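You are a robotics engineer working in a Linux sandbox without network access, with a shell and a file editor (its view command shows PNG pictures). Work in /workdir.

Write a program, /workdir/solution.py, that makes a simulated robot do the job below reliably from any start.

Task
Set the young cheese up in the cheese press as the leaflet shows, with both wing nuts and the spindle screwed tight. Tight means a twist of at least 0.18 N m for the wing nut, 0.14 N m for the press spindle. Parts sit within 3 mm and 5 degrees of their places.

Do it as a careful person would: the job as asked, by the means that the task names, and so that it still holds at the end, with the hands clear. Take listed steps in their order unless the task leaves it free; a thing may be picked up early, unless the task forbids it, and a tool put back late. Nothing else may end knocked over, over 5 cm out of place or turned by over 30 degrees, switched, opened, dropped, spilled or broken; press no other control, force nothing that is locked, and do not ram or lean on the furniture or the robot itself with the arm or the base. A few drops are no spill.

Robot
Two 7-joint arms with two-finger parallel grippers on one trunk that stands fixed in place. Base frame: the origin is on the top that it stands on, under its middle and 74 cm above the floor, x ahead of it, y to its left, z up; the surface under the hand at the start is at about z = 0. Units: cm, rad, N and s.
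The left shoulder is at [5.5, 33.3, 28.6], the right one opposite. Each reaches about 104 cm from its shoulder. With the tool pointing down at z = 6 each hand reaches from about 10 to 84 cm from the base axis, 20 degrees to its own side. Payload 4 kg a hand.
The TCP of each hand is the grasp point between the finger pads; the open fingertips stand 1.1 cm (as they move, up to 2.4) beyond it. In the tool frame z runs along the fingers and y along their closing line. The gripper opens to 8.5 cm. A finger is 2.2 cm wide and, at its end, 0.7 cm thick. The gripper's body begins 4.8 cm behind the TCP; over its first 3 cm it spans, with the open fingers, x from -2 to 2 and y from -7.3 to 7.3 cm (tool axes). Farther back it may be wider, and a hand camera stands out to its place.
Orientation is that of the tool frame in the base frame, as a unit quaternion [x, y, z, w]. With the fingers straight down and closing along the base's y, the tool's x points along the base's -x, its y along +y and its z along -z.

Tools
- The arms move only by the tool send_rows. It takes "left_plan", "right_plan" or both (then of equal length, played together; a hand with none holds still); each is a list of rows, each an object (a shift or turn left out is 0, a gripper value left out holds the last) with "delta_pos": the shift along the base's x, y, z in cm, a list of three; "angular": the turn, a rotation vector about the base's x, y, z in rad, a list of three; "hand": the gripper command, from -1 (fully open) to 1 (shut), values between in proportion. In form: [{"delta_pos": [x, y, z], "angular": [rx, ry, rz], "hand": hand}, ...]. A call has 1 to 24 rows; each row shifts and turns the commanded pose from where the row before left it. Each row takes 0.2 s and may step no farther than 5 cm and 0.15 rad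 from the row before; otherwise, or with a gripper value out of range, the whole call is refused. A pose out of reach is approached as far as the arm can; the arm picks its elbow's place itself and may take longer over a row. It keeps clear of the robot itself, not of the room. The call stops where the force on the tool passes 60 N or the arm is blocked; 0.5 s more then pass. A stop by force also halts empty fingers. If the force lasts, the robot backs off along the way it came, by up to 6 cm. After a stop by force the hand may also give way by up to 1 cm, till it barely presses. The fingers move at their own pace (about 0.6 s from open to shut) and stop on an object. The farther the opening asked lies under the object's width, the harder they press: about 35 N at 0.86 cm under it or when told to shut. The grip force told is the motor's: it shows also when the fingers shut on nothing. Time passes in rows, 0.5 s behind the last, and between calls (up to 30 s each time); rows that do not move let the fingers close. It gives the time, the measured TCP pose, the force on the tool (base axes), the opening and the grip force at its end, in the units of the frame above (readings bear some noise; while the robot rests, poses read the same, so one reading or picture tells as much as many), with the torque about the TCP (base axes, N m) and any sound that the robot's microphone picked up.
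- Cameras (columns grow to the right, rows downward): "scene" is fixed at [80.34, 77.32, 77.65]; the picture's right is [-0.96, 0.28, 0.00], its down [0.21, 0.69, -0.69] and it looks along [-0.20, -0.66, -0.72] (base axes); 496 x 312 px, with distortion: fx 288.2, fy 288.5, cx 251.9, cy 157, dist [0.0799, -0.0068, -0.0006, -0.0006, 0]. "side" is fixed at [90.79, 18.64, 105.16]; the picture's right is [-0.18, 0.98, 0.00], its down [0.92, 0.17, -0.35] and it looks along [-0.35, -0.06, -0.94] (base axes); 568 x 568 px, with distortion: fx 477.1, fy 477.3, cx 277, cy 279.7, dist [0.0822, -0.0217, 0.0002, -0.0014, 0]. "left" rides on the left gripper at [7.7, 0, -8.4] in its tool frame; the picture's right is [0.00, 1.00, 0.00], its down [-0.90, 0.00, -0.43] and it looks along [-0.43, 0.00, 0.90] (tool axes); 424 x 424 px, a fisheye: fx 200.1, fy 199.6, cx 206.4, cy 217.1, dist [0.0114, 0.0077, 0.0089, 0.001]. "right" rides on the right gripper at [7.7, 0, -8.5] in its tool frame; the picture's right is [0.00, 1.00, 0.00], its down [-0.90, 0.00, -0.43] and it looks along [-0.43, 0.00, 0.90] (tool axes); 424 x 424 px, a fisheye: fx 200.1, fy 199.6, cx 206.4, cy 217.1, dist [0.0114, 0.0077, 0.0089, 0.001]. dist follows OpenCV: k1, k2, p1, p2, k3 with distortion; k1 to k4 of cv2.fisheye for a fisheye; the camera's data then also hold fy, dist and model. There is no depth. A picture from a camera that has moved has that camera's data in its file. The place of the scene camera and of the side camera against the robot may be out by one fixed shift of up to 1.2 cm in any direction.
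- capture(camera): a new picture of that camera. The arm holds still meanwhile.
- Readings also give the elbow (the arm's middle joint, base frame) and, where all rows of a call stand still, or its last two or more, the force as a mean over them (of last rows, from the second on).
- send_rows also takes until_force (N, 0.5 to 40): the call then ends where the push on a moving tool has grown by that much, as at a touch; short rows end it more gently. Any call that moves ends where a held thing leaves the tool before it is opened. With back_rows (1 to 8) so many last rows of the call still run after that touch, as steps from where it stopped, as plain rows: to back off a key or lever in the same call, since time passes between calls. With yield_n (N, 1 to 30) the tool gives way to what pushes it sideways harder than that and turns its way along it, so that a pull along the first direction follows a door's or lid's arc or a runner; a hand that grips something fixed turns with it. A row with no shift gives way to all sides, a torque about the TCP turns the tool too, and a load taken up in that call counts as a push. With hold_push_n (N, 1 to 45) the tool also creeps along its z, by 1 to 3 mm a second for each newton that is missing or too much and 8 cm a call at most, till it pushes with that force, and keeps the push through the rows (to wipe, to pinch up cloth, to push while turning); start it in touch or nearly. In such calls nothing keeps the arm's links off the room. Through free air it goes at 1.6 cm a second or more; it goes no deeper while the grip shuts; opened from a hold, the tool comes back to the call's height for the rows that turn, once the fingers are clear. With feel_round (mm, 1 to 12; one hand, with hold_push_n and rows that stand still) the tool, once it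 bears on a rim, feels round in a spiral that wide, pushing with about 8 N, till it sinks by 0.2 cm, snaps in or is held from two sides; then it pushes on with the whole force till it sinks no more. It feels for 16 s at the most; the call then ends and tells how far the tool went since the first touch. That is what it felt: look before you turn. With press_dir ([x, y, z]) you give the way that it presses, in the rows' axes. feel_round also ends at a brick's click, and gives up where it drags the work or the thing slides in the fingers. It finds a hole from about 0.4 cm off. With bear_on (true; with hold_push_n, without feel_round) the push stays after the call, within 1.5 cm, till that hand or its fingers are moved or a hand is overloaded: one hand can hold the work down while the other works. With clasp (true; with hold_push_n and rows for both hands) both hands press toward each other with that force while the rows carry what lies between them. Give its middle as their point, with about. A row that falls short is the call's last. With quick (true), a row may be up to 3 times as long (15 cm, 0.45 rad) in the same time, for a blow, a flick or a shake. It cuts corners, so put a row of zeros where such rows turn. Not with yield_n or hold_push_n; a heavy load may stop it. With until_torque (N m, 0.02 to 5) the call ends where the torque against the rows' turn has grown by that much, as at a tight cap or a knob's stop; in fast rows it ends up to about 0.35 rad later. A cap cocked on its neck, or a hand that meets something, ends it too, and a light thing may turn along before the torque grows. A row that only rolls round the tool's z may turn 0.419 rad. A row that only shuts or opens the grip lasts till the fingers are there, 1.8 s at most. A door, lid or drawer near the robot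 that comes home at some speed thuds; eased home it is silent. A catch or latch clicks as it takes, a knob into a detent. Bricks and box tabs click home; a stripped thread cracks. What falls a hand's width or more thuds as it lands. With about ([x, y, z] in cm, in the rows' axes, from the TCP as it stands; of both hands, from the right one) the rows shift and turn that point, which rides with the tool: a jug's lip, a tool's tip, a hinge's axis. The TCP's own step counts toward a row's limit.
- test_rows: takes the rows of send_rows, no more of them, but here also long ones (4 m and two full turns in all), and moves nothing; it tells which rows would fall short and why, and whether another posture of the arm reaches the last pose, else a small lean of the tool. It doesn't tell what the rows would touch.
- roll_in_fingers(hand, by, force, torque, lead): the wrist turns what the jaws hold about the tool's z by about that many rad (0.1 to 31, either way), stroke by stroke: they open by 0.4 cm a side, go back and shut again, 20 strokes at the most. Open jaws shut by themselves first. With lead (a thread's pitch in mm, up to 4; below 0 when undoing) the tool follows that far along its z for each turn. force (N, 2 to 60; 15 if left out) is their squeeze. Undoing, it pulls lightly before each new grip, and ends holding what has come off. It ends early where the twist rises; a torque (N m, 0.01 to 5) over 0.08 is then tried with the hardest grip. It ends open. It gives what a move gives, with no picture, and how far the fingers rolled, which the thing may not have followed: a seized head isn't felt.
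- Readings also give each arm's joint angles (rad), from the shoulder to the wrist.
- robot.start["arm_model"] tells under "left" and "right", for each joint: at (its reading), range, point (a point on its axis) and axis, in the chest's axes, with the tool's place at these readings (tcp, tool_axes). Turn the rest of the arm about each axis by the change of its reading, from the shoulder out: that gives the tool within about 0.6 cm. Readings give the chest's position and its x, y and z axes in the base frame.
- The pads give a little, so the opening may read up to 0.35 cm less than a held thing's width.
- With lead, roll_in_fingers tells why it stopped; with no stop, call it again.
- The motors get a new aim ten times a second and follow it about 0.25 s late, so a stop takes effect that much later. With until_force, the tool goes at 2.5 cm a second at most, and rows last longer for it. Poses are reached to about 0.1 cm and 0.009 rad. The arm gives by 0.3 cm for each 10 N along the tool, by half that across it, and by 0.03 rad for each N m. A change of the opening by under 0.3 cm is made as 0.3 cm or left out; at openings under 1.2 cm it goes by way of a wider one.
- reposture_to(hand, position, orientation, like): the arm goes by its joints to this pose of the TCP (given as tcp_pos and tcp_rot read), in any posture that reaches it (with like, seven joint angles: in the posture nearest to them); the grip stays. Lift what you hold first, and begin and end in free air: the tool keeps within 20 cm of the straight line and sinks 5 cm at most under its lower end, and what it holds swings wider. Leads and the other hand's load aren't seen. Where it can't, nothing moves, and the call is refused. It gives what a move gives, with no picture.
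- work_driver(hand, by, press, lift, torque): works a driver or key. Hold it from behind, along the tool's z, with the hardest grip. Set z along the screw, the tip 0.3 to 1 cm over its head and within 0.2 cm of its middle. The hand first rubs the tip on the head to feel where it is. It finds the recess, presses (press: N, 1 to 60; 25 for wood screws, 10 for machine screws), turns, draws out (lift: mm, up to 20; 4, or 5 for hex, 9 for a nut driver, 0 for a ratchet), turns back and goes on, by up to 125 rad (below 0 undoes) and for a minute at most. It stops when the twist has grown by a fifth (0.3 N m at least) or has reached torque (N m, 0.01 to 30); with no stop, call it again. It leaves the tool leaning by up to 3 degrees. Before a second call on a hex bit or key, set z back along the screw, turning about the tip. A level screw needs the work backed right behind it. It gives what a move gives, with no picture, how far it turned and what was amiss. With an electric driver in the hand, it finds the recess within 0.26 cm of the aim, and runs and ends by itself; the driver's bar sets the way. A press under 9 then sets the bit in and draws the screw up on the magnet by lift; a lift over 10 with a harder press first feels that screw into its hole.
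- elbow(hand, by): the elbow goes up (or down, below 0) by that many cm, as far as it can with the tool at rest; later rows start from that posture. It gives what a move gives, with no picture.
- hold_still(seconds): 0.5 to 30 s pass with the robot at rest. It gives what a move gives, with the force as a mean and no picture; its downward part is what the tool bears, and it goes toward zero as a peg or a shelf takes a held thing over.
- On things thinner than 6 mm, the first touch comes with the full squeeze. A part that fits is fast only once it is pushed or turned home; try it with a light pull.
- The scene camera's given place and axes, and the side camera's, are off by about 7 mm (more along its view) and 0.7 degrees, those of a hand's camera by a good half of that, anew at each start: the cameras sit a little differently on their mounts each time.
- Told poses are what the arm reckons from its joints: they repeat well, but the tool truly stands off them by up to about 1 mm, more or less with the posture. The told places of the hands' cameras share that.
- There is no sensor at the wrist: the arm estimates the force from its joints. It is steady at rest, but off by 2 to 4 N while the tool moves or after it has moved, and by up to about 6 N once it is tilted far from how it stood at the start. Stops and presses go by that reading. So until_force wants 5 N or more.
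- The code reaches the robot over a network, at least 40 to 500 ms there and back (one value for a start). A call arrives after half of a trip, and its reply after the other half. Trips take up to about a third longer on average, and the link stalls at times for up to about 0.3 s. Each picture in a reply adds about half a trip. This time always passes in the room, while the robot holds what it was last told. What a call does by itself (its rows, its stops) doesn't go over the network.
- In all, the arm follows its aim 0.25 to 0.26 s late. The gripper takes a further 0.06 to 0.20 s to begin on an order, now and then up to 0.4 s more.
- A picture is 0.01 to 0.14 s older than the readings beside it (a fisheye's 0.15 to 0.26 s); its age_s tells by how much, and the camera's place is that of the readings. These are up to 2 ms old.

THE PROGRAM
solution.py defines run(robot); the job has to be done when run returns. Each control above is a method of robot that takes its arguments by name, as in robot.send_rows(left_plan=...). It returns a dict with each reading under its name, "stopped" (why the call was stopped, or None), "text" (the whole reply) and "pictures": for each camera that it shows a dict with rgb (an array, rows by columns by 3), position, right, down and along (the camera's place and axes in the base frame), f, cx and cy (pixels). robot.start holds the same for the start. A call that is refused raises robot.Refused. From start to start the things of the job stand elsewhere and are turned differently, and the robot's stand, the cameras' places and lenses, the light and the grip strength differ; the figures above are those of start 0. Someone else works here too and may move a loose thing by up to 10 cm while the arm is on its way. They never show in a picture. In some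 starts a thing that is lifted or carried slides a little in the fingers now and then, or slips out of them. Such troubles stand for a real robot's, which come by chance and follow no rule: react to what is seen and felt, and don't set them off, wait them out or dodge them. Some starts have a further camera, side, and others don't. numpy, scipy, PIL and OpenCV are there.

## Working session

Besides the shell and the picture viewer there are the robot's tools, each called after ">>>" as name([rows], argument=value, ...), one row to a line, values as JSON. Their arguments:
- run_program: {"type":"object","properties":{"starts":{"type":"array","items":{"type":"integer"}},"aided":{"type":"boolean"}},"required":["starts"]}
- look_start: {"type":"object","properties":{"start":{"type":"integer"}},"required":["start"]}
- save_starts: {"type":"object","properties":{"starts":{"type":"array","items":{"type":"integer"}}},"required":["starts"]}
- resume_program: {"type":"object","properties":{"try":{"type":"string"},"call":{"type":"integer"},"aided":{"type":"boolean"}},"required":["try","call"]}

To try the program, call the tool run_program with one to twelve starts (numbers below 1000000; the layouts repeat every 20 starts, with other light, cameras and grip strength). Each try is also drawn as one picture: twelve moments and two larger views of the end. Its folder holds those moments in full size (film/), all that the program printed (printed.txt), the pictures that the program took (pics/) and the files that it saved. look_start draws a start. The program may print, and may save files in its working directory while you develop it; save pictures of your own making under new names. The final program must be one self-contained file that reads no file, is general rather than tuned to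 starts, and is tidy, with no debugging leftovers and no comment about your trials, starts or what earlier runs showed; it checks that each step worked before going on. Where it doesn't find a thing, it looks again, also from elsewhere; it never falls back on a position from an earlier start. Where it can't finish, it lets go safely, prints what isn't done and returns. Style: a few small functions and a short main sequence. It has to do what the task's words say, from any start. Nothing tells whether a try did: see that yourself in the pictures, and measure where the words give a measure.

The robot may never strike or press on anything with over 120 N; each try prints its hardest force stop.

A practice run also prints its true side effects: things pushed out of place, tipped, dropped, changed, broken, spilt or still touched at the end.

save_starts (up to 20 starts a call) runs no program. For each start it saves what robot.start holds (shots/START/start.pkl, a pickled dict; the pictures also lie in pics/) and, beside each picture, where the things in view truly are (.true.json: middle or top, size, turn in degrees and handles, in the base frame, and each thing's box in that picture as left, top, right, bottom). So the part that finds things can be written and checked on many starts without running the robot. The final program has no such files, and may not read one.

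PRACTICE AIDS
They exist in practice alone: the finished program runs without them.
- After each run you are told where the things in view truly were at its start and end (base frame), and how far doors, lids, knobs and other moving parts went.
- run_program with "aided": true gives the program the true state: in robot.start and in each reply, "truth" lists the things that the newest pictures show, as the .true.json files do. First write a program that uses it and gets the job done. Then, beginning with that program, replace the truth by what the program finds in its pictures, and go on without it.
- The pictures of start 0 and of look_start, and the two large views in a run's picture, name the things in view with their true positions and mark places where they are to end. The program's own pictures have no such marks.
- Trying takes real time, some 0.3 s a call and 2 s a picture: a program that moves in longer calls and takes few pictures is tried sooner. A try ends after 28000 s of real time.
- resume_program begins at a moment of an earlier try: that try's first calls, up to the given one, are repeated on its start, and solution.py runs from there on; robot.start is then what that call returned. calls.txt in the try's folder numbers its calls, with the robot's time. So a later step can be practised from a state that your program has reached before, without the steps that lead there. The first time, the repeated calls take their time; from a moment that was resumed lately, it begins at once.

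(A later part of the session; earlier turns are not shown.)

View /workdir/tmp/p1.png

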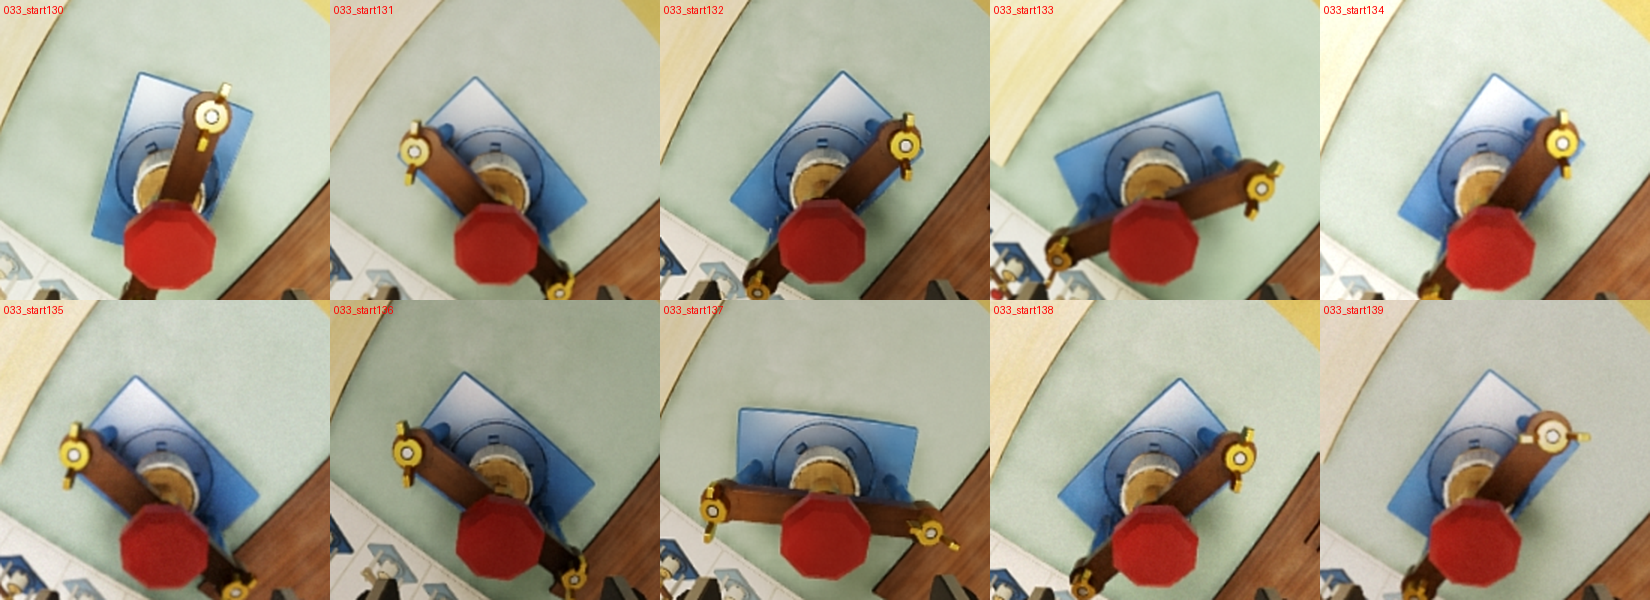

